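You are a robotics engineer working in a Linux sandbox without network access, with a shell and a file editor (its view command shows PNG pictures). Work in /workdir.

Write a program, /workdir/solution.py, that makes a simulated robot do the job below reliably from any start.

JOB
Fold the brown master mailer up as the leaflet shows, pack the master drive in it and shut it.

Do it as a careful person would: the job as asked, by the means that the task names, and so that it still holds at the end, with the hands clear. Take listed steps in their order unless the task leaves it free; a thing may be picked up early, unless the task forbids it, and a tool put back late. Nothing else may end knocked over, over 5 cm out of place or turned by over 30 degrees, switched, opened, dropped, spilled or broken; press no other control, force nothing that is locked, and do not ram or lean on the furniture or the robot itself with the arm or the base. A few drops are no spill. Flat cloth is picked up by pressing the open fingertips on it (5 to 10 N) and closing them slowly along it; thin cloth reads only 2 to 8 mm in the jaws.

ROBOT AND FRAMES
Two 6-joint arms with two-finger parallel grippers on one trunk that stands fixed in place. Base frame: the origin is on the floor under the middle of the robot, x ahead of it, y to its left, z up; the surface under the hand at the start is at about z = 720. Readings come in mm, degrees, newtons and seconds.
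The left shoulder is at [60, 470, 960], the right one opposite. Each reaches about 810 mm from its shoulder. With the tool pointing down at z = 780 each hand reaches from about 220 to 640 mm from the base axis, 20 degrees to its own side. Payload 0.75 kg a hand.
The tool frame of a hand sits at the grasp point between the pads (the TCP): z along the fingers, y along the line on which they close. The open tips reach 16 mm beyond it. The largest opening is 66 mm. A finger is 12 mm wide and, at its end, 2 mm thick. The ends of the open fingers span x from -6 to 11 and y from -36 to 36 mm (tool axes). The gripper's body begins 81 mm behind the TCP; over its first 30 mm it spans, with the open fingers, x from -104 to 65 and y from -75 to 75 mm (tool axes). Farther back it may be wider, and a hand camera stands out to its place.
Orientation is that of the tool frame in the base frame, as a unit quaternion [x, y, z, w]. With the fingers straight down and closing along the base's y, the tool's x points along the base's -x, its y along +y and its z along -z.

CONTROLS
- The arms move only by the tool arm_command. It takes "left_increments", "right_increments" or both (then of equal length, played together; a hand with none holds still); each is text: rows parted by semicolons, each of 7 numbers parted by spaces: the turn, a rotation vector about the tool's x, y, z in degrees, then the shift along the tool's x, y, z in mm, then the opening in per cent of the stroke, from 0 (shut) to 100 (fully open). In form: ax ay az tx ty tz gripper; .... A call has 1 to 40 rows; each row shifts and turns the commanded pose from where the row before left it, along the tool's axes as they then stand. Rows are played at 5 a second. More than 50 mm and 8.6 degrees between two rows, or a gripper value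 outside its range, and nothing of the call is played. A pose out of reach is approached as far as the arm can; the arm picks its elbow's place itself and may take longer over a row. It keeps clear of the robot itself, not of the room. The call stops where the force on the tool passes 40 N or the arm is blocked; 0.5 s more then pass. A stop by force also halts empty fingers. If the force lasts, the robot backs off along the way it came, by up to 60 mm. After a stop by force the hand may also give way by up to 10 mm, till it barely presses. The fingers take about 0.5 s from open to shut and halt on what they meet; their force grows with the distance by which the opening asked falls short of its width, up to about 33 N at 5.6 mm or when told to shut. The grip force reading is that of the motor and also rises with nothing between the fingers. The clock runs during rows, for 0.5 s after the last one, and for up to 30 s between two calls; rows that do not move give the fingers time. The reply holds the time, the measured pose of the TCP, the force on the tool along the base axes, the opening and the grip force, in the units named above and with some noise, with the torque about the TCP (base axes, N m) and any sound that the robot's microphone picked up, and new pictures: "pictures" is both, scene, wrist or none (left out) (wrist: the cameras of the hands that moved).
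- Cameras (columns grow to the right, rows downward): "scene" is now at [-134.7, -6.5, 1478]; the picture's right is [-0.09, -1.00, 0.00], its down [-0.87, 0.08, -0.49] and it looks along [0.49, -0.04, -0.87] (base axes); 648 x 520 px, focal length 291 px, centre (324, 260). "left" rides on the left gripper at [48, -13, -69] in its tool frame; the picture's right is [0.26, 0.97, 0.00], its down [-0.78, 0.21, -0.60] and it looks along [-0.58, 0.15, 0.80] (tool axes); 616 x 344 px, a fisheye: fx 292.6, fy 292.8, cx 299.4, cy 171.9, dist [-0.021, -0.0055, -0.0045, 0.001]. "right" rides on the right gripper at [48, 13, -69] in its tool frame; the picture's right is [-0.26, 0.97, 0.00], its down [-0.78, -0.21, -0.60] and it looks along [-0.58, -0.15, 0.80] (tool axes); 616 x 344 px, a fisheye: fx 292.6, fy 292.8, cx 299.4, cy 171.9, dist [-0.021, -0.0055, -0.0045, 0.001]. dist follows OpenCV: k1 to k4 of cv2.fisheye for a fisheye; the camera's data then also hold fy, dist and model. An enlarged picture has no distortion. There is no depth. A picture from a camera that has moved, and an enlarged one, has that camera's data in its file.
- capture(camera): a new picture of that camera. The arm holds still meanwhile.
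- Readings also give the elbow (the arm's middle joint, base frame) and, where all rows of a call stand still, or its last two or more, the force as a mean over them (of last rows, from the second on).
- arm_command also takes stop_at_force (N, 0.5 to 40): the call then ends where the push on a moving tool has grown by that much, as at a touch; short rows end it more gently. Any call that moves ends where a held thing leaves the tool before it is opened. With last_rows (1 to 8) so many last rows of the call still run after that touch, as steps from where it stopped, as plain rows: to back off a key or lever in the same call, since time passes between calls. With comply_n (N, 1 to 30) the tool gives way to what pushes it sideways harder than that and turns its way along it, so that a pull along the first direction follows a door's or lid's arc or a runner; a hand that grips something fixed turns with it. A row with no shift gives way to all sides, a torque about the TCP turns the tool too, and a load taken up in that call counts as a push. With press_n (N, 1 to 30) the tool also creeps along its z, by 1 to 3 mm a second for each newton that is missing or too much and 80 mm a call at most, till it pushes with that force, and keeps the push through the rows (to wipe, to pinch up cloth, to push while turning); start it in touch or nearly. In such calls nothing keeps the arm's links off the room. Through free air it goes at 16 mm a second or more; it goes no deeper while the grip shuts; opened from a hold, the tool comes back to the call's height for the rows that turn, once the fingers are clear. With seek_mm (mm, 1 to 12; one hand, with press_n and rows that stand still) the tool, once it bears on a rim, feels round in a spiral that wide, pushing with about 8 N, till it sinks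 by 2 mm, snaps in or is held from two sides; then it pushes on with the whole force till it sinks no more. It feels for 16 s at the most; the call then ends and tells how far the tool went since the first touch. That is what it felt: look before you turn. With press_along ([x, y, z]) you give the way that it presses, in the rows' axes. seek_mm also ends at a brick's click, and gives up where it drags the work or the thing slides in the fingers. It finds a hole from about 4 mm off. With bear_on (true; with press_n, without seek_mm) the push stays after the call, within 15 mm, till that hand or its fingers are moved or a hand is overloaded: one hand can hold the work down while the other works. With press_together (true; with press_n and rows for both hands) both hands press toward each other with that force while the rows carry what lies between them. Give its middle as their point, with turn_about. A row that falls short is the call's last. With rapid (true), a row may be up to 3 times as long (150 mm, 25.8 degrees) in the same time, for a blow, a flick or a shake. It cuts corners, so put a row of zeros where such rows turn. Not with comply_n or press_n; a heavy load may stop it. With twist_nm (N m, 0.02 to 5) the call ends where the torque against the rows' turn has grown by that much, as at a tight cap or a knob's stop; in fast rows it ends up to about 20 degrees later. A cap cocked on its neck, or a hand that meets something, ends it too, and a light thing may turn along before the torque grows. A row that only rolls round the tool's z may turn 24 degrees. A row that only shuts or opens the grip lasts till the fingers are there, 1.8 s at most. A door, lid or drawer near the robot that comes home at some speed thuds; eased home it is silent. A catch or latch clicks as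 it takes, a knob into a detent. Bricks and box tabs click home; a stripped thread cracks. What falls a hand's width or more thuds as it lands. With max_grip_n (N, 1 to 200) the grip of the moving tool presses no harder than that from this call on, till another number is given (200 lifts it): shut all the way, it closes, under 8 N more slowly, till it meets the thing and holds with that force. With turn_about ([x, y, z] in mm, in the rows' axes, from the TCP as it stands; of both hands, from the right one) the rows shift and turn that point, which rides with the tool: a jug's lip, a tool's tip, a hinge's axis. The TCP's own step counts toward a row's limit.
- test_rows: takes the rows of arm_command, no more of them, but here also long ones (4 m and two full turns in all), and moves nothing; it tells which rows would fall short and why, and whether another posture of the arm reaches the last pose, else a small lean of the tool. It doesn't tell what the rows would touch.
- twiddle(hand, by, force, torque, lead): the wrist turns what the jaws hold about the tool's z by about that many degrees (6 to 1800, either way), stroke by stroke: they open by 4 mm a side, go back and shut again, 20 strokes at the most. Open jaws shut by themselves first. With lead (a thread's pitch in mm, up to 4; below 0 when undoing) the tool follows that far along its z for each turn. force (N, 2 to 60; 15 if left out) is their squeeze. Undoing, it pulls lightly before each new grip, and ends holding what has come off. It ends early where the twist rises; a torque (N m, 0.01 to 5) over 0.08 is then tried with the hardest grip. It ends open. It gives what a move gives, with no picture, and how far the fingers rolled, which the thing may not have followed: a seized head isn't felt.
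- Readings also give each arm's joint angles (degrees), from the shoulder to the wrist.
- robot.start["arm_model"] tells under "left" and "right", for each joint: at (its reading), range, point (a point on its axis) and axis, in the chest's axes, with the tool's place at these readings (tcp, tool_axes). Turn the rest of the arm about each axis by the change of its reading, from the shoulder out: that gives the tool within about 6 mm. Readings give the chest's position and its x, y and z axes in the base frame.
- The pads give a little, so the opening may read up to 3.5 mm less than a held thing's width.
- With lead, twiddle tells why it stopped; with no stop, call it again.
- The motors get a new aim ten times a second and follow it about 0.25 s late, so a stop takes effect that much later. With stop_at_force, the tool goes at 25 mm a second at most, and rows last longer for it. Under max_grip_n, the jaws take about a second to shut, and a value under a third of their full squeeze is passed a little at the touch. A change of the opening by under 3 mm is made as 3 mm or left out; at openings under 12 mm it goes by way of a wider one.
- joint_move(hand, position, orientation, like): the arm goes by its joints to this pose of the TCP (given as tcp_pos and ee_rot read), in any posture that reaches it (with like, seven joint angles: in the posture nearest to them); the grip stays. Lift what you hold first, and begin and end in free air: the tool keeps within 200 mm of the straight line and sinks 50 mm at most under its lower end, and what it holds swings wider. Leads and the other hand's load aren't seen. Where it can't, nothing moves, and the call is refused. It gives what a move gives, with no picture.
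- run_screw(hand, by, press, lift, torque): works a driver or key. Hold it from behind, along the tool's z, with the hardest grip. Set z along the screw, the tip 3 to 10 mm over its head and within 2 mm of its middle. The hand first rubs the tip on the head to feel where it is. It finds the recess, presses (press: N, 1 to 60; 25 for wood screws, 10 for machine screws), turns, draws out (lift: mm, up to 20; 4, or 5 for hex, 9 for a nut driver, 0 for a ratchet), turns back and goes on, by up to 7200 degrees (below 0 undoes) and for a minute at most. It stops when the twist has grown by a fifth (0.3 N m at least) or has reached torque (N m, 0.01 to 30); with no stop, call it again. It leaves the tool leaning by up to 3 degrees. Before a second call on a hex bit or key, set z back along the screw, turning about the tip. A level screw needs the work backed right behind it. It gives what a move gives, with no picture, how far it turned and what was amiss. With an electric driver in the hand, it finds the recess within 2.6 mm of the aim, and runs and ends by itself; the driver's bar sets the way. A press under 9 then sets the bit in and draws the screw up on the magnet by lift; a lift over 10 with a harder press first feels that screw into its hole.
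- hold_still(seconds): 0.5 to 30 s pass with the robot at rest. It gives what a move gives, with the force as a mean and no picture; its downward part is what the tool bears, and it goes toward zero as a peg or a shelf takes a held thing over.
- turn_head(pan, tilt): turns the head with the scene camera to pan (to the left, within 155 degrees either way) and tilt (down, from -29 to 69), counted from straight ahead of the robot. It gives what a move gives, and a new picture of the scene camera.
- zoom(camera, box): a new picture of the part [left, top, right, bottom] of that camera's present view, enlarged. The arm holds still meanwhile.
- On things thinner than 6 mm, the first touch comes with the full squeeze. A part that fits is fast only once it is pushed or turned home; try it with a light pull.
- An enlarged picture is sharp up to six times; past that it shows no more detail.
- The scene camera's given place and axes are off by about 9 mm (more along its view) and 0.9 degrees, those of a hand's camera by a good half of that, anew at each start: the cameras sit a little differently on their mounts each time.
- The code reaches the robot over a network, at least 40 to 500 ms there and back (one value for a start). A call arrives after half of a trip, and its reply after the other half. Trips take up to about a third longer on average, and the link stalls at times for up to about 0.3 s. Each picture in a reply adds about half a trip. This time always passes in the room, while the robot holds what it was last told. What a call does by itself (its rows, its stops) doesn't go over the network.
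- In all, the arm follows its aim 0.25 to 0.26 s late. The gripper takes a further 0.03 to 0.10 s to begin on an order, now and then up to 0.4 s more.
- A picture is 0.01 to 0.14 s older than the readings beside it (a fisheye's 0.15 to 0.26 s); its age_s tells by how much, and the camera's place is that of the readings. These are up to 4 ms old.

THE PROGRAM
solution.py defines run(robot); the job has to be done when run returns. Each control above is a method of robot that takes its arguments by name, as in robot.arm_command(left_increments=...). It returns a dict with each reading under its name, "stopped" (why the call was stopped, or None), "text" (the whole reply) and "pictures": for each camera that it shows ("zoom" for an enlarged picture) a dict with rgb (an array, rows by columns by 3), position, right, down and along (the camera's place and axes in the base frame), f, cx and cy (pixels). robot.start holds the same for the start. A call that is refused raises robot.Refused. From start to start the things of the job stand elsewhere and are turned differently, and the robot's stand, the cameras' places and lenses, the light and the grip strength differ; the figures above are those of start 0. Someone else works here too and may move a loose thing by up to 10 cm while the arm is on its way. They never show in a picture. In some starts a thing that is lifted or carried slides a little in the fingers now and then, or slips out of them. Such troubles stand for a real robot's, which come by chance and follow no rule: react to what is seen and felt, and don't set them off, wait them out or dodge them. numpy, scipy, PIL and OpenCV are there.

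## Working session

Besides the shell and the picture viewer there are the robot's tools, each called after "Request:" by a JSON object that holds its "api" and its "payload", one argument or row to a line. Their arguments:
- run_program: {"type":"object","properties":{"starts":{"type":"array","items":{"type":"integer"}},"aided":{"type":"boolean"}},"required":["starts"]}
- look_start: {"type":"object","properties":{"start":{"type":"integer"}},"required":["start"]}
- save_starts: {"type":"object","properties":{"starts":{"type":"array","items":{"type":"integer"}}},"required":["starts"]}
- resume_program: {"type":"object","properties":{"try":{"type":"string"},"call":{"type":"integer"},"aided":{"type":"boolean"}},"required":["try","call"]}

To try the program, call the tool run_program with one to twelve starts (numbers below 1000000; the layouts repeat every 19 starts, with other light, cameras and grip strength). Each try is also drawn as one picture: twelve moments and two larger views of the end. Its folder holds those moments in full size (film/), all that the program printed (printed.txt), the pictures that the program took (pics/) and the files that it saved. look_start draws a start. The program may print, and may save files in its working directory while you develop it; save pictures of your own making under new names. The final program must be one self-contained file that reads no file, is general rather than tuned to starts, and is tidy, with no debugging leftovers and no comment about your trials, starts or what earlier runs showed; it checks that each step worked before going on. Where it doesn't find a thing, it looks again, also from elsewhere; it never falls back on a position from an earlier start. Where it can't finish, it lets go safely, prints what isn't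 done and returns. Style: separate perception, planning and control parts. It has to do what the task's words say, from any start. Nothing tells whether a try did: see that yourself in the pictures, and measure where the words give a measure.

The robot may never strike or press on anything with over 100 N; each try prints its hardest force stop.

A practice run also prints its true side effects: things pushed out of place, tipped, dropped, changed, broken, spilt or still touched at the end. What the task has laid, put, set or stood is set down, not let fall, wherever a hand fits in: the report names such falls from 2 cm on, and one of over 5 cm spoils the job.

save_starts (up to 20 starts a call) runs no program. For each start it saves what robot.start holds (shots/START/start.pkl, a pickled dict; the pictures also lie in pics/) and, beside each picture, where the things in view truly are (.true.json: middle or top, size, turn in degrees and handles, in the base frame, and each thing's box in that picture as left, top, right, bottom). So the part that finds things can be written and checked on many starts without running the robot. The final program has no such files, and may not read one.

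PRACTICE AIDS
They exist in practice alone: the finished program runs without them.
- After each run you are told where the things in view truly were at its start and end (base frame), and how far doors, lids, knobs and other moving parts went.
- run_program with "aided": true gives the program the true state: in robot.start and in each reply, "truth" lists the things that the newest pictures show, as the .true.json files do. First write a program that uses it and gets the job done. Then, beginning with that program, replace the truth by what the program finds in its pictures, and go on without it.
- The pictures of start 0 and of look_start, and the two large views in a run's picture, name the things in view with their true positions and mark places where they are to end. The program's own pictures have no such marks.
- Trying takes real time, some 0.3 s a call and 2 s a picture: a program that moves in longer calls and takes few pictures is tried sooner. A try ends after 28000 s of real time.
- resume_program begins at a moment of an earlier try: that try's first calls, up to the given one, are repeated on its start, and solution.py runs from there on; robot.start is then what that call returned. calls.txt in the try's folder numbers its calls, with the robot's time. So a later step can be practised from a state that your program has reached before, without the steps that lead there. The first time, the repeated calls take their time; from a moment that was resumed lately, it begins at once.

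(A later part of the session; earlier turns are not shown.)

```bash
cd /workdir; cat src/d_see.py
```

```text
# ======================================================================
# Perception: fitting the models to pictures of the scene camera
# ======================================================================


def ramp(value, low, high):
    return np.clip((value - low) / (high - low), 0, 1)


def sample(image, pixels):
    return map_coordinates(image, [pixels[..., 1], pixels[..., 0]], order=1)


def painted(shape, solids_in_pixels):
    mask = np.zeros(shape, np.uint8)
    for corners in solids_in_pixels:
        cv2.fillConvexPoly(mask, cv2.convexHull(np.round(corners * 16).astype(np.int32)), 1, shift=4)
    return mask


class View:
    """A picture. `mount` corrects the camera's given pose, and `screens` are solids that hide the work."""

    def __init__(self, picture, mount, screens=()):
        self.given = frame(np.column_stack([picture[k] for k in ("right", "down", "along")]), picture["position"])
        self.pose = self.given @ mount
        self.focal, self.centre = picture["f"], np.array([picture["cx"], picture["cy"]]) - 0.5
        rgb = cv2.GaussianBlur(picture["rgb"].astype(np.float32), (0, 0), 0.8)
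        red, green, blue = np.log(rgb + 6).transpose(2, 0, 1)
        self.light, self.warmth, self.redness = rgb.max(axis=2), red - blue, red - green
        hidden = painted(self.light.shape, map(self.project, screens))
        self.open = 1 - cv2.dilate(hidden, np.ones((int(self.focal / 100) + 1,) * 2, np.uint8))

    def project(self, points):
        seen = apply(np.linalg.inv(self.pose), points)
        return seen[..., :2] / seen[..., 2:] * self.focal + self.centre

    def scale(self, point):
        """Pixels per mm at a point."""
        return self.focal / ((point - self.pose[:3, 3]) @ self.pose[:3, 2])

    def from_above(self, image, corner, shape, step, z=TABLE_Z):
        """The image laid onto a level plane; rows run along x and columns along y."""
        grid = np.stack(np.mgrid[:shape[0], :shape[1]], axis=-1) * step + corner
        pixels = self.project(np.dstack([grid, np.full(shape, z)])).astype(np.float32)
        return cv2.remap(image.astype(np.float32), pixels[..., 0], pixels[..., 1], cv2.INTER_LINEAR)

    def onto_plane(self, points, z=TABLE_Z):
        """Where the lines of sight through points meet a level plane."""
        eye = self.pose[:3, 3]
        return (eye + (points - eye) * (z - eye[2]) / (points[..., 2:] - eye[2]))[..., :2]


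class Palette:
    """Colours are told apart relative to the mat's, which shows the light and the camera's cast.

    Evidence for a thing is an image with 1 on it, -1 beside it and 0 where that cannot be told.
    """

    def __init__(self, view):
        light, warmth, redness = (view.from_above(image, (260, -250), (75, 150), 4).ravel()
                                  for image in (view.light, view.warmth, view.redness))
        lit = light > 0.5 * np.percentile(light, 75)
        mat = lit & (redness < np.percentile(redness[lit], 20) + 0.08)
        self.light, self.warmth, self.redness = (np.median(v[mat]) for v in (light, warmth, redness))

    def lit(self, view):
        return ramp(view.light / self.light, 0.2, 0.42)

    def vivid(self, view):
        return ramp(view.redness - self.redness, 0.55, 0.75)

    def card(self, view):
        brown = 2 * ramp(view.warmth - self.warmth, 0.14, 0.4) - 1
        return brown * self.lit(view) * (1 - self.vivid(view)) * view.open

    def drive(self, view):
        """The orange case; the label that it surrounds counts with it."""
        yellowness = view.warmth - view.redness - (self.warmth - self.redness)
        orange = (self.vivid(view) * ramp(yellowness, 0.05, 0.25)).astype(np.float32)
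        size = int(view.focal / 16)
        filled = cv2.morphologyEx(orange, cv2.MORPH_CLOSE, cv2.getStructuringElement(cv2.MORPH_ELLIPSE, (size, size)))
        return (2 * filled - 1) * view.open


def outline_samples(view, solids, spacing=5):
    """Samples along the silhouette of convex solids: weights on their corners, and outward normals."""
    pixels = [view.project(corners) for corners in solids]
    mask, flat = painted(view.light.shape, pixels), np.vstack(pixels)
    weights, normals, first = [], [], 0
    for corners in pixels:
        hull = first + cv2.convexHull(corners.astype(np.float32), returnPoints=False).ravel()
        for a, b in zip(hull, np.roll(hull, -1)):
            along = flat[b] - flat[a]
            for part in np.arange(spacing / 2, np.linalg.norm(along), spacing) / np.linalg.norm(along):
                weights.append(np.zeros(len(flat)))
                weights[-1][[a, b]] = 1 - part, part
                normals.append(unit((along[1], -along[0])))
        first += len(corners)
    weights, normals = np.array(weights), np.array(normals)
    spots = weights @ flat
    free = sum(sample(mask.astype(float), spots + away * normals) for away in (2.5, 5)) < 0.5
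    free &= ((spots > 3) & (spots < np.array(mask.shape[::-1]) - 4)).all(axis=1)
    return weights[free], normals[free]


def find_steps(evidence, spots, normals, reach, margin):
    """Along each normal, where the evidence turns from inside to outside, and whether that is clear."""
    offsets = np.arange(-reach - margin, reach + margin + 0.1, 0.5)
    profiles = sample(evidence, spots[:, None] + offsets[:, None] * normals[:, None])
    size = int(2 * margin)
    sums = np.cumsum(profiles + 0.15 * (1 - np.abs(profiles)), axis=1)
    inside, outside = sums[:, size:-size] - sums[:, :-2 * size], sums[:, size:-size] - sums[:, 2 * size:]
    best = (inside + outside - 0.02 * np.abs(offsets[size:-size])).argmax(axis=1)
    rows = np.arange(len(spots))
    return offsets[size + best] + 0.25, (inside[rows, best] > 0.35 * size) & (outside[rows, best] > 0.5 * size)


def solve(misses, x, spread, tolerance):
    """Robust least squares for an x that is expected near 0."""
    for _ in range(4):
        miss = misses(x)
        slopes = np.column_stack([(misses(x + 0.01 * step) - miss) / 0.01 for step in np.diag(spread)])
        weighted = slopes.T / (1 + (miss / tolerance) ** 2)
        x = x - np.linalg.solve(weighted @ slopes + np.eye(len(x)), weighted @ miss + x / spread) * spread
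    return x


def fit_outline(view, evidence, build, spread, reaches):
    """Fit build(x), a list of convex solids, to the edges in the evidence; x starts at 0 and has a known spread.

    Gives x, and the share of the visible outline that is found where it is then expected.
    """
    x, spread = np.zeros(len(spread)), np.array(spread, float)
    scale = view.scale(build(x)[0][0])
    for reach in reaches:
        weights, normals = outline_samples(view, build(x))
        spots = weights @ view.project(np.vstack(build(x)))
        visible = sample(view.open, spots) > 0
        offsets, clear = find_steps(evidence, spots, normals, reach * scale, 5 * scale)
        weights, normals, found = weights[clear], normals[clear], (spots + offsets[:, None] * normals)[clear]

        def misses(x):
            return ((weights @ view.project(np.vstack(build(x))) - found) * normals).sum(axis=1) / scale

        x = solve(misses, x, spread, max(1, reach / 3))
    return x, (np.abs(misses(x)) < 2.5).sum() / max(20, visible.sum())


def search(view, evidence, solids, pose, reach, turns, step=4):
    """The place and turn, near a pose on the table, at which solids in that pose's frame cover the evidence best."""
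    shadows = [[view.onto_plane(apply(pose @ turn(UP, angle), corners)) for corners in solids] for angle in turns]
    points = np.vstack([np.vstack(shadow) for shadow in shadows])
    corner, shape = points.min(axis=0) - 16, tuple((np.ptp(points, axis=0) + 32).astype(int) // step)
    slack = int(reach / step)
    ground = view.from_above(evidence, corner - slack * step, tuple(np.add(shape, 2 * slack)), step)
    best = (-np.inf, pose)
    for angle, shadow in zip(turns, shadows):
        inside = painted(shape, [(spots - corner)[:, ::-1] / step for spots in shadow])
        template = 2.0 * inside - cv2.dilate(inside, np.ones((7, 7), np.uint8))
        scores = cv2.matchTemplate(ground, template.astype(np.float32), cv2.TM_CCORR) / np.abs(template).sum()
        by = (np.array(np.unravel_index(scores.argmax(), scores.shape)) - slack) * step
        if scores.max() > best[0]:
            best = scores.max(), shift(*by, 0) @ pose @ turn(UP, angle)
    return best


def coverage(view, evidence, solids):
    """The evidence that solids cover, in square mm."""
    return (evidence * painted(evidence.shape, map(view.project, solids))).sum() / view.scale(solids[0][0]) ** 2


def nudged(pose, x):
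    return pose @ shift(x[0], x[1], 0) @ turn(UP, x[2])


def find_fingers(view, tool, reach):
    """Look for the dark tips of an open hand, near where `tool` puts them.

    For each that shows: a point in the tool frame, its pixel, and a weight for misses in pixels.
    """
    solids, scale = hand_solids(STROKE), view.scale(tool[:3, 3])
    weights, normals = outline_samples(view, [apply(tool, part) for part in solids], 2)
    points, light = weights @ np.vstack(solids), np.log(view.light + 8)
    shifts = block(*[steps(-reach * scale, reach * scale, reach / 24)] * 2, [0])[:, :2]
    found = []
    for finger in (0, 1):
        tip = (weights[:, 8 * finger:8 * finger + 8].sum(axis=1) > 0.5) & (points[:, 2] > -14)
        firmness = normals[tip].T @ normals[tip]
        if (points[tip, 2] > 10).sum() < 6 or np.linalg.eigvalsh(firmness)[0] < 3:
            continue
        spots, outward = view.project(apply(tool, points[tip])) + shifts[:, None], 1.5 * scale * normals[tip]
        contrast = sample(light, spots + outward) - sample(light, spots - outward)
        scores = np.clip(contrast, -0.2, 0.5).mean(axis=1)
        if scores.max() > 0.4:
            best = (scores + 0.1 * contrast.mean(axis=1)).argmax()
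            point = points[tip].mean(axis=0)
            found.append((point, view.project(apply(tool, point)) + shifts[best],
                          np.linalg.cholesky(3 * firmness / tip.sum()).T / scale))
    return found


class Calibration:
    """Finds the joints' offsets, and what is left of the camera's error, from sights of the fingers and touches."""

    SPREAD = np.array([1, 1, 1, 1.5, 1.5, 4] * 2 + [8, 8, 0.8, 3])

    def __init__(self, arms, camera):
        self.arms, self.camera = arms, camera
        self.x = np.zeros(len(self.SPREAD))
        self.sights, self.touches = [], []

    @staticmethod
    def offsets(x, side):
        return x[:6] if side == LEFT else x[6:12]

    def camera_move(self, x):
        return shift(*(x[15] * self.camera[:3, 2] + (x[12], x[13], 0))) @ turn(UP, x[14], BENCH[:3, 3])

    def tool(self, x, side, q):
        return self.arms[side].chain(q + self.offsets(x, side))[0]

    def tool_as_seen(self, x, side, q):
        return inverse(self.camera_move(x)) @ self.tool(x, side, q)

    def fit(self, reach):
        """Gives the fewest fingertips of one hand that agree with the result."""
        found = [(side, q, view, *finger) for side, q, view in self.sights
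                 for finger in find_fingers(view, self.tool_as_seen(self.x, side, q), reach)]
        tips = np.vstack(hand_solids(0)[:2])

        def sight_misses(x):
            return np.reshape([weight @ (view.project(apply(self.tool_as_seen(x, side, q), point)) - pixel)
                               for side, q, view, point, pixel, weight in found], (-1, 2))

        def misses(x):
            heights = [apply(self.tool(x, side, q), tips)[:, 2].min() - z for side, q, z in self.touches]
            return np.r_[sight_misses(x).ravel(), heights]

        for tolerance in (reach / 2, reach / 5, 2):
            self.x = solve(misses, self.x, self.SPREAD, tolerance)
        agreeing = [sight[0] for sight, miss in zip(found, sight_misses(self.x)) if np.linalg.norm(miss) < 3]
        return min(map(agreeing.count, HAND))


class Eyes:
    """Keeps the mailer's pose and crease angles up to date, and finds the drive."""

    def __init__(self, robot, screens):
        self.robot, self.screens = robot, screens
        self.mount = np.eye(4)
        self.whole = self.palette = self.pose = None
        self.angles = {name: 0.0 for name in PANELS if name != "base"}

    def turn_head(self, pan, tilt):
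        self.whole = self.robot.turn_head(pan=pan, tilt=tilt)["pictures"]["scene"]

    @property
    def camera(self):
        return View(self.whole, self.mount)

    def move_camera(self, move):
        given = self.camera.given
        self.mount = np.linalg.inv(given) @ move @ given @ self.mount

    def picture(self, point, width):
        """An enlarged picture round a point."""
        camera = self.camera
        size = np.array(camera.light.shape[::-1])
        half = np.minimum(camera.scale(point) * width / size[0], 1) * size / 2
        middle = np.clip(camera.project(point), half, size - half)
        reply = self.robot.zoom(camera="scene", box=np.r_[middle - half, middle + half].round().astype(int).tolist())
        return View(reply["pictures"]["zoom"], self.mount, [PLATFORM, *self.screens()])

    def overview(self):
        return self.picture(apply(BENCH, (0, 0, 0)), 950)

    def survey(self):
        """Find the flat blank. As it lies on the table, it also shows the camera's height and tilt."""
        view = self.overview()
        self.palette = Palette(view)
        flat = mailer_solids(np.eye(4), {})
        score, pose = search(view, self.palette.card(view), flat, shift(-50, 80, 0) @ BENCH, 260, range(-90, 91, 5))
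        require(score > 0.3, "the flat mailer is not in sight")
        middle = apply(pose, (0, 70, 0))
        view = self.picture(middle, 520)
        evidence = self.palette.card(view)
        pose = search(view, evidence, flat, pose, 20, range(-4, 5, 2))[1]

        def moved(x):
            return shift(*(middle + x[:3])) @ frame(spin(x[3:])) @ shift(*-middle) @ pose

        x, share = fit_outline(view, evidence, lambda x: mailer_solids(moved(x), {}),
                               [10, 10, 12, 0.7, 0.7, 2], (10, 6, 4, 3))
        require(share > 0.5, "the flat mailer is not clearly seen")
        camera = view.pose[:3, 3]
        level = frame(spin(-x[3:] * (1, 1, 0)))
        level[:3, 3] = camera - apply(level, camera)
        level = shift(0, 0, TABLE_Z - apply(level @ moved(x), (0, 70, 0))[2]) @ level
        self.move_camera(level)
        self.pose = on_table(*(level @ moved(x))[:2, 3], yaw_of(moved(x)))

    def look(self, expected=None):
        """Find the mailer again. `expected` names the creases that were just worked, and their likely angles."""
        expected = expected or {}
        angles = {**self.angles, **expected}
        pose, angles, share = self.track(self.pose, angles, expected)
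        if share < 0.45:
            view = self.overview()
            solids = mailer_solids(np.eye(4), {**self.angles, **expected})
            guess = search(view, self.palette.card(view), solids, self.pose, 160, range(-60, 61, 5))[1]
            pose, angles, share = self.track(guess, {**self.angles, **expected}, expected)
        require(share > 0.35, "the mailer is not clearly seen")
        self.pose, self.angles = pose, angles

    def track(self, pose, angles, worked):
        corners = np.vstack(mailer_solids(pose, angles) + mailer_solids(pose, self.angles))
        view = self.picture((corners.min(axis=0) + corners.max(axis=0)) / 2, 1.1 * np.ptp(corners, axis=0).max() + 90)
        evidence = self.palette.card(view)
        pose = search(view, evidence, mailer_solids(np.eye(4), angles), pose, 32, range(-9, 10, 3))[1]

        def done_by(part):
            return {name: old + (angles[name] - old) * part for name, old in self.angles.items()}

        part = max(steps(0, 1.2, 0.1) if worked else [1],
                   key=lambda p: coverage(view, evidence, mailer_solids(pose, done_by(p))) - 150 * abs(p - 1))
        guess = done_by(part)
        loose = {("outer", LEFT): 1.5, ("outer", RIGHT): 1.5, "back": 5, "lid": 5} if guess["back"] > 10 else {}
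        loose.update({name: 6 for name in worked})

        def bent(x):
            return {**guess, **{name: guess[name] + by for name, by in zip(loose, x[3:])}}

        x, share = fit_outline(view, evidence, lambda x: mailer_solids(nudged(pose, x), bent(x)),
                               [6, 6, 3, *loose.values()], (10, 6, 3))
        return nudged(pose, x), bent(x), share

    def drive_near(self, guess, height=0.0):
        """The drive's pose if it lies near a guess, at that height above the table."""
        view = self.picture(guess[:3, 3], 330)
        evidence, solid = self.palette.drive(view), DRIVE + height * UP
        pose = search(view, evidence, [solid], guess, 40, range(-30, 31, 6), 2)[1]
        x, share = fit_outline(view, evidence, lambda x: [apply(nudged(pose, x), solid)], [4, 4, 5], (6, 3))
        return nudged(pose, x) if share > 0.4 else None

    def find_drive(self):
        view = self.overview()
        guess = search(view, self.palette.drive(view), [DRIVE], shift(0, -80, 0) @ BENCH, 340, range(0, 180, 10))[1]
        pose = self.drive_near(guess)
        require(pose is not None, "the drive is not in sight")
        return pose
```

```bash
cd /workdir; cat src/e_plan.py src/f_rig.py
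```

```text
# ======================================================================
# Planning: fingertip paths in the mailer's frame
# ======================================================================


class Way:
    """A waypoint: a frame at the fingertip, the opening, which finger is meant and the force it is to exert."""

    def __init__(self, pose, gap=0.0, offset=0.0, force=(0, 0, 0)):
        self.pose, self.gap, self.offset, self.force = pose, gap, offset, np.asarray(force, float)

    @property
    def tip(self):
        return self.pose[:3, 3]

    @property
    def contact(self):
        return TIP + (0, self.offset, 0)

    @property
    def tcp(self):
        return self.pose @ shift(*-self.contact)

    def seen_from(self, pose):
        return Way(pose @ self.pose, self.gap, self.offset, pose[:3, :3] @ self.force)

    def but(self, by=(0, 0, 0), back=0.0, gap=None, force=(0, 0, 0)):
        """The same waypoint, shifted, drawn back along the fingers or with another opening or force."""
        pose = shift(*by) @ self.pose @ shift(0, 0, -back)
        return Way(pose, self.gap if gap is None else gap, self.offset, force)

    def pressing(self, force):
        return self.but(force=-force * UP)

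    def towards(self, other, part):
        rot = self.pose[:3, :3] @ spin(part * rotvec(self.pose[:3, :3].T @ other.pose[:3, :3]))
        mix = [a + (b - a) * part for a, b in ((self.tip, other.tip), (self.gap, other.gap),
                                               (self.offset, other.offset), (self.force, other.force))]
        return Way(frame(rot, mix[0]), *mix[1:])


def way(side, tip, out=0.0, back=0.0, roll=0.0, gap=0.0, finger=(0, 0), force=(0, 0, 0)):
    """A waypoint for the hand of one side.

    The hand leans `out` to its own side and `back` towards the lid. At roll 0 the fingers close along u; roll 90
    turns the bulky side of the hand towards the other hand. `finger`, a direction, puts the fingertip
    on that side at `tip`, not the middle between the two.
    """
    along = -unit((side * np.tan(np.radians(out)), np.tan(np.radians(back)), 1))
    x = np.array([side * sind(roll), -cosd(roll), 0])
    x = unit(x - along * (x @ along))
    pose = frame(np.column_stack([x, cross(along, x), along]), tip)
    return Way(pose, gap, np.sign(pose[:2, 1] @ finger) * (gap / 2 + 1), force)


def blend(keys, at):
    """The row of a table at a value of its first column."""
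    keys = np.array(keys, float)
    return [np.interp(at, keys[:, 0], column) for column in keys.T[1:]]


def on_card(side, u, v, out, back=0.0, roll=0.0):
    return way(side, (u, v, CARD + 0.5), out, back, roll)


def out_of_sight(side):
    return way(side, (side * 290, -70, 240), 15, 0, 0, STROKE).seen_from(BENCH)


def parked(side):
    return way(side, (side * 190, -30, 130), 30)


def showing_fingers(side):
    """Postures that show the camera the fingertips, with each joint at a range of angles."""
    postures = [(130, -60, 100, 30, 10, -90), (110, 60, 55, 10, 10, -90), (130, -30, 100, 10, -20, -45),
                (130, -60, 90, 30, 10, 0), (130, -60, 100, 40, -10, 0), (110, 60, 100, 50, -10, 90),
                (110, 90, 80, 40, -10, 90), (120, 90, 70, 30, -10, 90)]
    return [way(side, (side * u, v, z), *lean, STROKE).seen_from(BENCH) for u, v, z, *lean in postures]


def is_free(model, spot):
    """Whether an arm reaches a waypoint of the base frame, clear of the platform and of what stands far back."""
    x, _, z = apply(spot.tcp, np.vstack(hand_solids(spot.gap))).T
    q, fits = model.posture(spot.tcp)
    return fits and q[2] > 45 and x.max() < 600 and not ((x < 184) & (z < 845)).any()


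# ---- Laying the things out


def flat_place(pose):
    """Where the flat blank is worked on."""
    return on_table(310, np.clip(pose[1, 3], 20, 118), -90)


def plan_drag(models, start, goal):
    """For each hand, the path of a fingertip that presses on the flat blank and slides it to its goal."""
    poses = [part_way(start, goal, part) for part in steps(0, 1, 0.1)]
    options = {}
    for side, model in models.items():
        paths = ([on_card(side, 0, 0, out).seen_from(on_table(*apply(pose, (side * u, v, 0))[:2], -90))
                  for pose in poses] for u, v in ((125, 0), (172, 0), (110, 80), (90, 172), (55, 0)) for out in (22, 36))
        options[side] = [path for path in paths if all(is_free(model, spot) for spot in path[::5])]

    def room(pair):
        return min(min(left.tip[1] - right.tip[1] for left, right in zip(*pair)), 200)

    pair = max(itertools.product(options[LEFT], options[RIGHT]), key=room, default=None)
    require(pair is not None and room(pair) > 130, "the hands cannot both reach the flat mailer")
    return dict(zip((LEFT, RIGHT), pair))


def is_aside(drive, start, goal):
    """Whether the drive is out of the way of the blank, going from start to goal, and of the folding hands."""
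    corners = apply(drive, block((-48, 0, 48), (-27, 27), [0]))
    u, v, _ = apply(inverse(goal), corners).T
    if not (((u > 160) & (v > 145)) | (u > 350)).all():
        return False
    for part in steps(0, 1, 0.2):
        spots = apply(inverse(part_way(start, goal, part)), corners)[:, :2]
        if any(cv2.pointPolygonTest(np.float32(panel[3]), tuple(spot), True) > -16
               for panel in PANELS.values() for spot in spots):
            return False
    return True


def place_aside(start, goal):
    places = (goal @ shift(u, 182, 0) for u in range(220, 330, 10))
    place = next((pose for pose in places if is_aside(pose, start, goal)), None)
    require(place is not None, "there is no free place for the drive")
    return place


def plan_carry(model, drive, goal):
    """Grips across the drive, the same at its place and at its goal (either way round), in the base frame."""
    turned = (np.eye(4), turn(UP, 180))
    for out, back in ((0, 0), (12, 0), (24, 0), (12, 12), (12, -12), (24, 20), (24, -20)):
        grip = way(RIGHT, (0, 0, 6 + 27 * abs(sind(back))), out, back, 90, STROKE)
        ends = [[spot for spot in (grip.seen_from(pose @ half) for half in turned)
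                 if is_free(model, spot) and is_free(model, spot.but(by=70 * UP))] for pose in (drive, goal)]
        pairs = list(itertools.product(*ends))
        if pairs:
            return min(pairs, key=lambda pair: sum(abs(model.posture(spot.tcp)[0][5] + 60) for spot in pair))
    raise Trouble("the drive is out of reach")


# ---- The back wall, raised by the left wing of the lid

WING = ("wing", LEFT)


def beside_wing(away, z, force=(0, 0, 0)):
    return way(LEFT, (-WING_EDGE - away, 176, z), 20, gap=STROKE, finger=(-1, 0), force=force)


def prying(floor, top, inset):
    """A fingertip on the table presses against the flat wing's edge and takes it up by friction."""
    span = WING_EDGE - WING_HINGE
    path = [beside_wing(-inset, floor, force) for force in ((2, 0, -4), (8.4, 0, -3), (14, 0, -1))]
    for angle in steps(2, top, 4):
        radius = span - inset - np.interp(angle, (28, 60), (0, 8))
        inwards, upwards = np.array([cosd(angle), 0, -sind(angle)]), np.array([sind(angle), 0, cosd(angle)])
        force = np.interp(angle, (10, 36, 60), (14, 6, 3)) * inwards + np.interp(angle, (0, 40), (0, 3)) * upwards
        path.append(beside_wing(radius * cosd(angle) - span, floor + radius * sind(angle), force))
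    return path


def under_wing(u, z, out=54):
    return way(LEFT, (u, 142, z), out, 10, 180, STROKE, (-1, 0))


def round_to_wing():
    """The hand turns round, so that its bulky side will stay on top, and comes down beside the wing."""
    return [way(LEFT, (-140, 176, 60), 20, gap=STROKE), way(LEFT, (-150, 170, 60), 25, 0, -90, STROKE),
            under_wing(-140, 40, 40), under_wing(-130, 12)]


def wing_pinch(back, lid=None, bend=None, push=0.0):
    """The hand that pinches the wing, at these angles of the back wall, the lid and the wing."""
    lid = min(10, back / 3) if lid is None else lid
    bend = np.interp(back, (0, 50, 90, 140), (38, 30, 0, -38)) if bend is None else bend
    pose = frame(np.array([[0, 0, 1], [-1, 0, 0], [0, -1, 0]]), (-88, 142, MID)) @ turn((0, 1, 0), 18) @ turn(UP, 180)
    return Way(pose, force=push * UP).seen_from(panel_pose(WING, {"back": back, "lid": lid, WING: bend}))


def tipped_forward(angle, pull=0.0):
    """The pinched blank, tipped over the crease of its front wall."""
    pinch = wing_pinch(86 - angle / 6, -8, 0).but(force=pull * UP)
    return pinch.seen_from(turn((1, 0, 0), angle, np.array([0, -HALF_WIDTH, MID])))


# ---- The front wall, the ears and the side walls


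def before_front(z):
    return way(LEFT, (64, -120, z), 5, -14, -80, STROKE, (0, -1))


def front_push(angle, force=0.0):
    pose = panel_pose("front", {"front": angle})
    radius, out, back, gap = blend([(8, 49, 5, -14, 66), (40, 44, 5, -14, 66), (58, 41, 5, -14, 66),
                                    (85, 38, 8, -17, 66), (110, 38, 10, -20, 59), (150, 38, 10, -22, 46)], angle)
    return way(LEFT, apply(pose, (64, -HALF_WIDTH - radius, -1)), out, back, -80, gap, (0, -1),
               (pose[:3, 2] + (0.4 * pose[1, 2], 0, 0)) * force)


def wall_grip(side, wall):
    """The way in to a grip that steadies the box: on its front wall, or on the side wall next to the hand."""
    if wall == "front":
        grip = way(side, (side * 40, -HALF_WIDTH, 34), 25, 0, -90, 40)
        return [grip.but(by=(side * 50, -10, 78)), grip.but(by=45 * UP), grip]
    grip = way(side, (side * 85, -5, 37), 0, -37, 0, 40)
    return [grip.but(by=(side * 60, 0, 40), back=60), grip.but(back=60), grip]


def ear_push(side, end, angle, z=27, radius=37):
    """The shut fingers behind an ear that is folded in by an angle."""
    radial = np.array([side * cosd(angle), -end * sind(angle)])
    normal = np.array([-side * sind(angle), -end * cosd(angle)])
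    clearance = MID + np.hypot(2 * sind(angle), 6 * cosd(angle))
    u, v = (side * EAR_HINGE, end * HALF_WIDTH) + radius * radial - clearance * normal
    back = np.interp(angle, (90, 165), (0, 16)) if end == FRONT else -np.interp(angle, (0, 55, 165), (0, 14, 16))
    return way(side, (u, v, z), 50, back)


def behind_lid(side, back, lid, u=96):
    return way(side, panel_point("lid", {"back": back, "lid": lid}, side * u, 165, -14), 55)


def tilted(grip, side, angle):
    """A grip on the box, after the box has been tilted to lift the flap of one side."""
    return grip.but(by=angle / 3 * UP).seen_from(turn((0, -side, 0), angle, np.array([-side * HALF_LENGTH, 0, 0])))


def at_flap(side, u, z):
    return way(side, (side * u, -8, z), 40)


def side_sweep(side):
    """One finger takes the side flap up and over, into the box; the other comes to stand outside the wall."""
    keys = [(0, 12, 10, 40, 0, 0, 1), (1, 27, 14, 30, 0, 0, 2), (2, 52, 20, 14, -8, 0, 3), (3, 80, 25, 5, -24, 0, 4),
            (4, 96, 32, 4, -26, 62, 5), (5, 96, 48, 5, -26, 62, 7), (6, 90, 65, 8, -26, 46, 7)]
    path = []
    for stage in steps(0, 6, 0.25):
        outer, roll, out, back, gap, force = blend(keys, stage)
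        pose = panel_pose(("inner", side), {("outer", side): outer, ("top", side): roll, ("inner", side): roll})
        if outer + 2 * roll < 95:
            tip = apply(pose, (side * SIDE_EDGE, -8, 0)) - 18 * UP
        else:
            tip = apply(pose, (side * (INNER_HINGE + 31), -8, -1))
        path.append(way(side, tip, out, back, 0, gap, (-side, 0), pose[:3, 2] * min(force, 7 if side == RIGHT else 4)))
    return path


def side_pinch(side, gap, z, out):
    return way(side, (side * (HALF_LENGTH + MID + 1), -8, z), out, -26, 0, gap, (side, 0))


# ---- The lid


def at_wing(side, angles, u, gap, fold=0.0):
    """Fingers astride the upright lid, at u beyond the crease of a wing, turned about that crease by `fold`."""
    upright = panel_pose("lid", angles) @ inverse(panel_pose("lid", {"back": 90}))
    spot = way(side, (side * (WING_HINGE + u), HALF_WIDTH, 123), 28, 0, 90, gap)
    return spot.seen_from(upright @ turn((0, 0, -side), fold, np.array([side * WING_HINGE, HALF_WIDTH, 0])))


def tuck_pinch(lid, tuck, gap=0.0):
    pose = panel_pose("tuck", {"back": 90, "lid": lid, "tuck": tuck}) @ inverse(panel_pose("tuck", {"back": 90}))
    return way(RIGHT, (12, HALF_WIDTH, WALL + MID + TUCK_HINGE - LID_HINGE + 20), 25, 0, 90, gap).seen_from(pose)


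def lid_span(lid, tuck, on_tuck=33, on_lid=45, out=22, most_back=90, force=(0, 0, 0)):
    """The front finger on the tuck flap, the rear one on the lid, at these distances from their crease."""
    angles = {"back": 90, "lid": lid, "tuck": tuck}
    front = panel_point("tuck", angles, 0, TUCK_HINGE + on_tuck)
    span = panel_point("lid", angles, 0, TUCK_HINGE - on_lid) - front
    back = min(most_back, -np.degrees(np.arctan2(span[2], span[1])))
    gap = min(np.interp(lid, (-35, 0, 20), (0, 30, STROKE)), np.linalg.norm(span) - 1)
    return way(RIGHT, front, out, back, 90, gap, (0, -1)).but(back=6 * sind(out), force=force)


def lowering_lid(lid, tuck):
    """The lid is brought forward by its tuck flap, which folds further on the way."""
    keys = [(-43, tuck, 22, 0, 47, -2), (-15, max(76, tuck), 24, 5, 44, 8), (10, max(84, tuck), 30, 22, 38, 24),
            (30, 88, 34, 35, 32, 24), (50, 90, 34, 45, 24, 24)]
    return [lid_span(angle, *blend(keys, angle), force=-UP) for angle in steps(lid, 50, 6)]


def behind_box(v, z, u=0.0):
    return way(LEFT, (u, HALF_WIDTH + v, z), 43, 24, 90)


def on_lid(lid, back, press=0.0):
    tip = panel_point("lid", {"back": 90, "lid": lid}, 0, TUCK_HINGE - 45, -2)
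    return way(RIGHT, tip, 22, back, 90, STROKE, (0, 1)).pressing(press)


# ======================================================================
# Control: the arms
# ======================================================================


class Arm:
    """Turns waypoints into rows, making up for the joints' offsets, sag, friction and softness."""

    def __init__(self, side, reading):
        self.name = HAND[side]
        self.nominal = Kinematics(reading["arm_model"][self.name], reading["chest position"][2] * UP)
        self.model = self.nominal
        self.rub = np.zeros(6)
        self.take_over(reading, STROKE)

    def joints(self, reading):
        pose = frame(Rotation.from_quat(reading[self.name + "_ee_rot"]).as_matrix(), reading[self.name + "_tcp_pos"])
        return self.nominal.solve(pose, np.array(reading[self.name + "_joint angles"])[JOINTS])[0]

    def take_over(self, reading, gap):
        """Go on from where the arm has come to rest."""
        self.q = self.joints(reading)
        self.command = self.nominal.chain(self.q)[0]
        self.way = Way(self.model.chain(self.q)[0] @ shift(*TIP), gap)

    def correct(self, offsets):
        self.model = self.nominal.corrected(offsets)
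        self.way.pose = self.model.chain(self.q)[0] @ shift(*self.way.contact)

    def solids(self, reading):
        """Convex parts that cover the hand and the forearm."""
        pose, _, points = self.model.chain(self.joints(reading))
        forearm = np.vstack([points[j] + block(*[(-40, 40)] * 3) for j in (2, 4)])
        return [apply(pose, part) for part in hand_solids(reading[self.name + "_opening"])] + [forearm]

    def spread(self, ways, speed):
        """Fill in waypoints, one for each row."""
        filled, last = [], self.way
        for goal in ways:
            length = max(np.linalg.norm(goal.tip - last.tip), np.linalg.norm(goal.tcp[:3, 3] - last.tcp[:3, 3]) / 2)
            angle = np.linalg.norm(rotvec(last.pose[:3, :3].T @ goal.pose[:3, :3]))
            count = int(np.ceil(max(5 * length / speed, angle / 6.5, np.linalg.norm(goal.force - last.force) / 3,
                                    abs(goal.gap - last.gap) / 22, 0.5)))
            filled += [last.towards(goal, (i + 1) / count) for i in range(count)]
            last = goal
        return filled

    def swing(self, goal):
        """Waypoints of a move by the joints, for big turns of the wrist."""
        q, fits = self.model.posture(goal.tcp)
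        require(fits, f"the {self.name} hand cannot reach {goal.tip.round()}")
        ways = []
        for part in steps(0, 1, 6 / max(6, np.abs(q - self.q).max()))[1:]:
            between = self.way.but().towards(goal, part)
            between.pose = self.model.chain(self.q + (q - self.q) * part)[0] @ shift(*between.contact)
            ways.append(between)
        return ways

    def rows(self, ways):
        rows = []
        for goal in ways:
            q, fits = self.model.follow(goal.tcp, self.q)
            require(fits, f"the {self.name} hand cannot reach {goal.tip.round()}")
            self.rub = np.clip(self.rub + (q - self.q) / 0.08, -1, 1)
            sag, band = self.model.droop(q)
            aim = self.nominal.chain(q - sag + band * self.rub + self.model.give(q, goal.force, goal.contact))[0]
            step = inverse(self.command) @ aim
            twist, move = at_most(rotvec(step[:3, :3]), 8.5), at_most(step[:3, 3], 49.5)
            rows.append([*twist, *move, np.clip(100 * goal.gap / STROKE, 0, 100)])
            self.q, self.way, self.command = q, goal, self.command @ frame(spin(twist), move)
        return [" ".join(f"{value:.4f}" for value in row) for row in rows]


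class Rig:
    """Both arms. Waypoints are given in a work frame, mostly the mailer's."""

    def __init__(self, robot):
        self.robot, self.reading = robot, robot.start
        self.arms = {side: Arm(side, robot.start) for side in HAND}
        self.work = np.eye(4)

    def anchor(self, side):
        """Make the commanded pose known, by a joint move to where the hand is."""
        arm = self.arms[side]
        arm.take_over(self.reading, arm.way.gap)
        self.reading = self.robot.joint_move(
            hand=arm.name, position=arm.command[:3, 3].tolist(), like=self.reading[arm.name + "_joint angles"],
            orientation=Rotation.from_matrix(arm.command[:3, :3]).as_quat().tolist())

    def joints(self, side):
        return self.arms[side].joints(self.reading)

    def solids(self):
        return [part for arm in self.arms.values() for part in arm.solids(self.reading)]

    def way(self, side):
        return self.arms[side].way.seen_from(inverse(self.work))

    def tip(self, side):
        arm = self.arms[side]
        return apply(inverse(self.work) @ arm.model.chain(self.joints(side))[0], arm.way.contact)

    def opening(self, side):
        return self.reading[HAND[side] + "_opening"]

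    def heard(self, sound):
        return sound in self.reading["text"]

    def wait(self, seconds):
        self.reading = self.robot.hold_still(seconds=seconds)

    def local(self, ways):
        return [w.seen_from(inverse(self.work)) for w in ways]

    def spread(self, side, ways, speed):
        return self.local(self.arms[side].spread([w.seen_from(self.work) for w in ways], speed))

    def go(self, side, *ways, speed=120):
        self.together({side: ways}, speed)

    def swing(self, goals):
        """Move by the joints, through free air."""
        self.together({side: self.local(self.arms[side].swing(goal.seen_from(self.work)))
                       for side, goal in goals.items()}, 200)

    def together(self, paths, speed=120):
        """Move along waypoints. Nothing moves unless all of them are within reach."""
        arms = {side: copy.copy(self.arms[side]) for side in paths}
        paths = {side: arms[side].spread([w.seen_from(self.work) for w in ways], speed) for side, ways in paths.items()}
        count = max(map(len, paths.values()))
        rows = {HAND[side] + "_increments": arms[side].rows(ways + ways[-1:] * (count - len(ways)))
                for side, ways in paths.items()}
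        self.arms.update(arms)
        for first in range(0, count, 40):
            part = {name: "; ".join(lines[first:first + 40]) for name, lines in rows.items()}
            self.reading = self.robot.arm_command(pictures="none", **part)
            stop = self.reading["stopped"] or ("out of reach" in self.reading["text"] and "out of reach")
            if stop:
                for side, arm in arms.items():
                    arm.way.gap = self.opening(side) if arm.way.gap else 0.0
                    self.anchor(side)
                raise Trouble(f"a move was stopped ({stop})")
```

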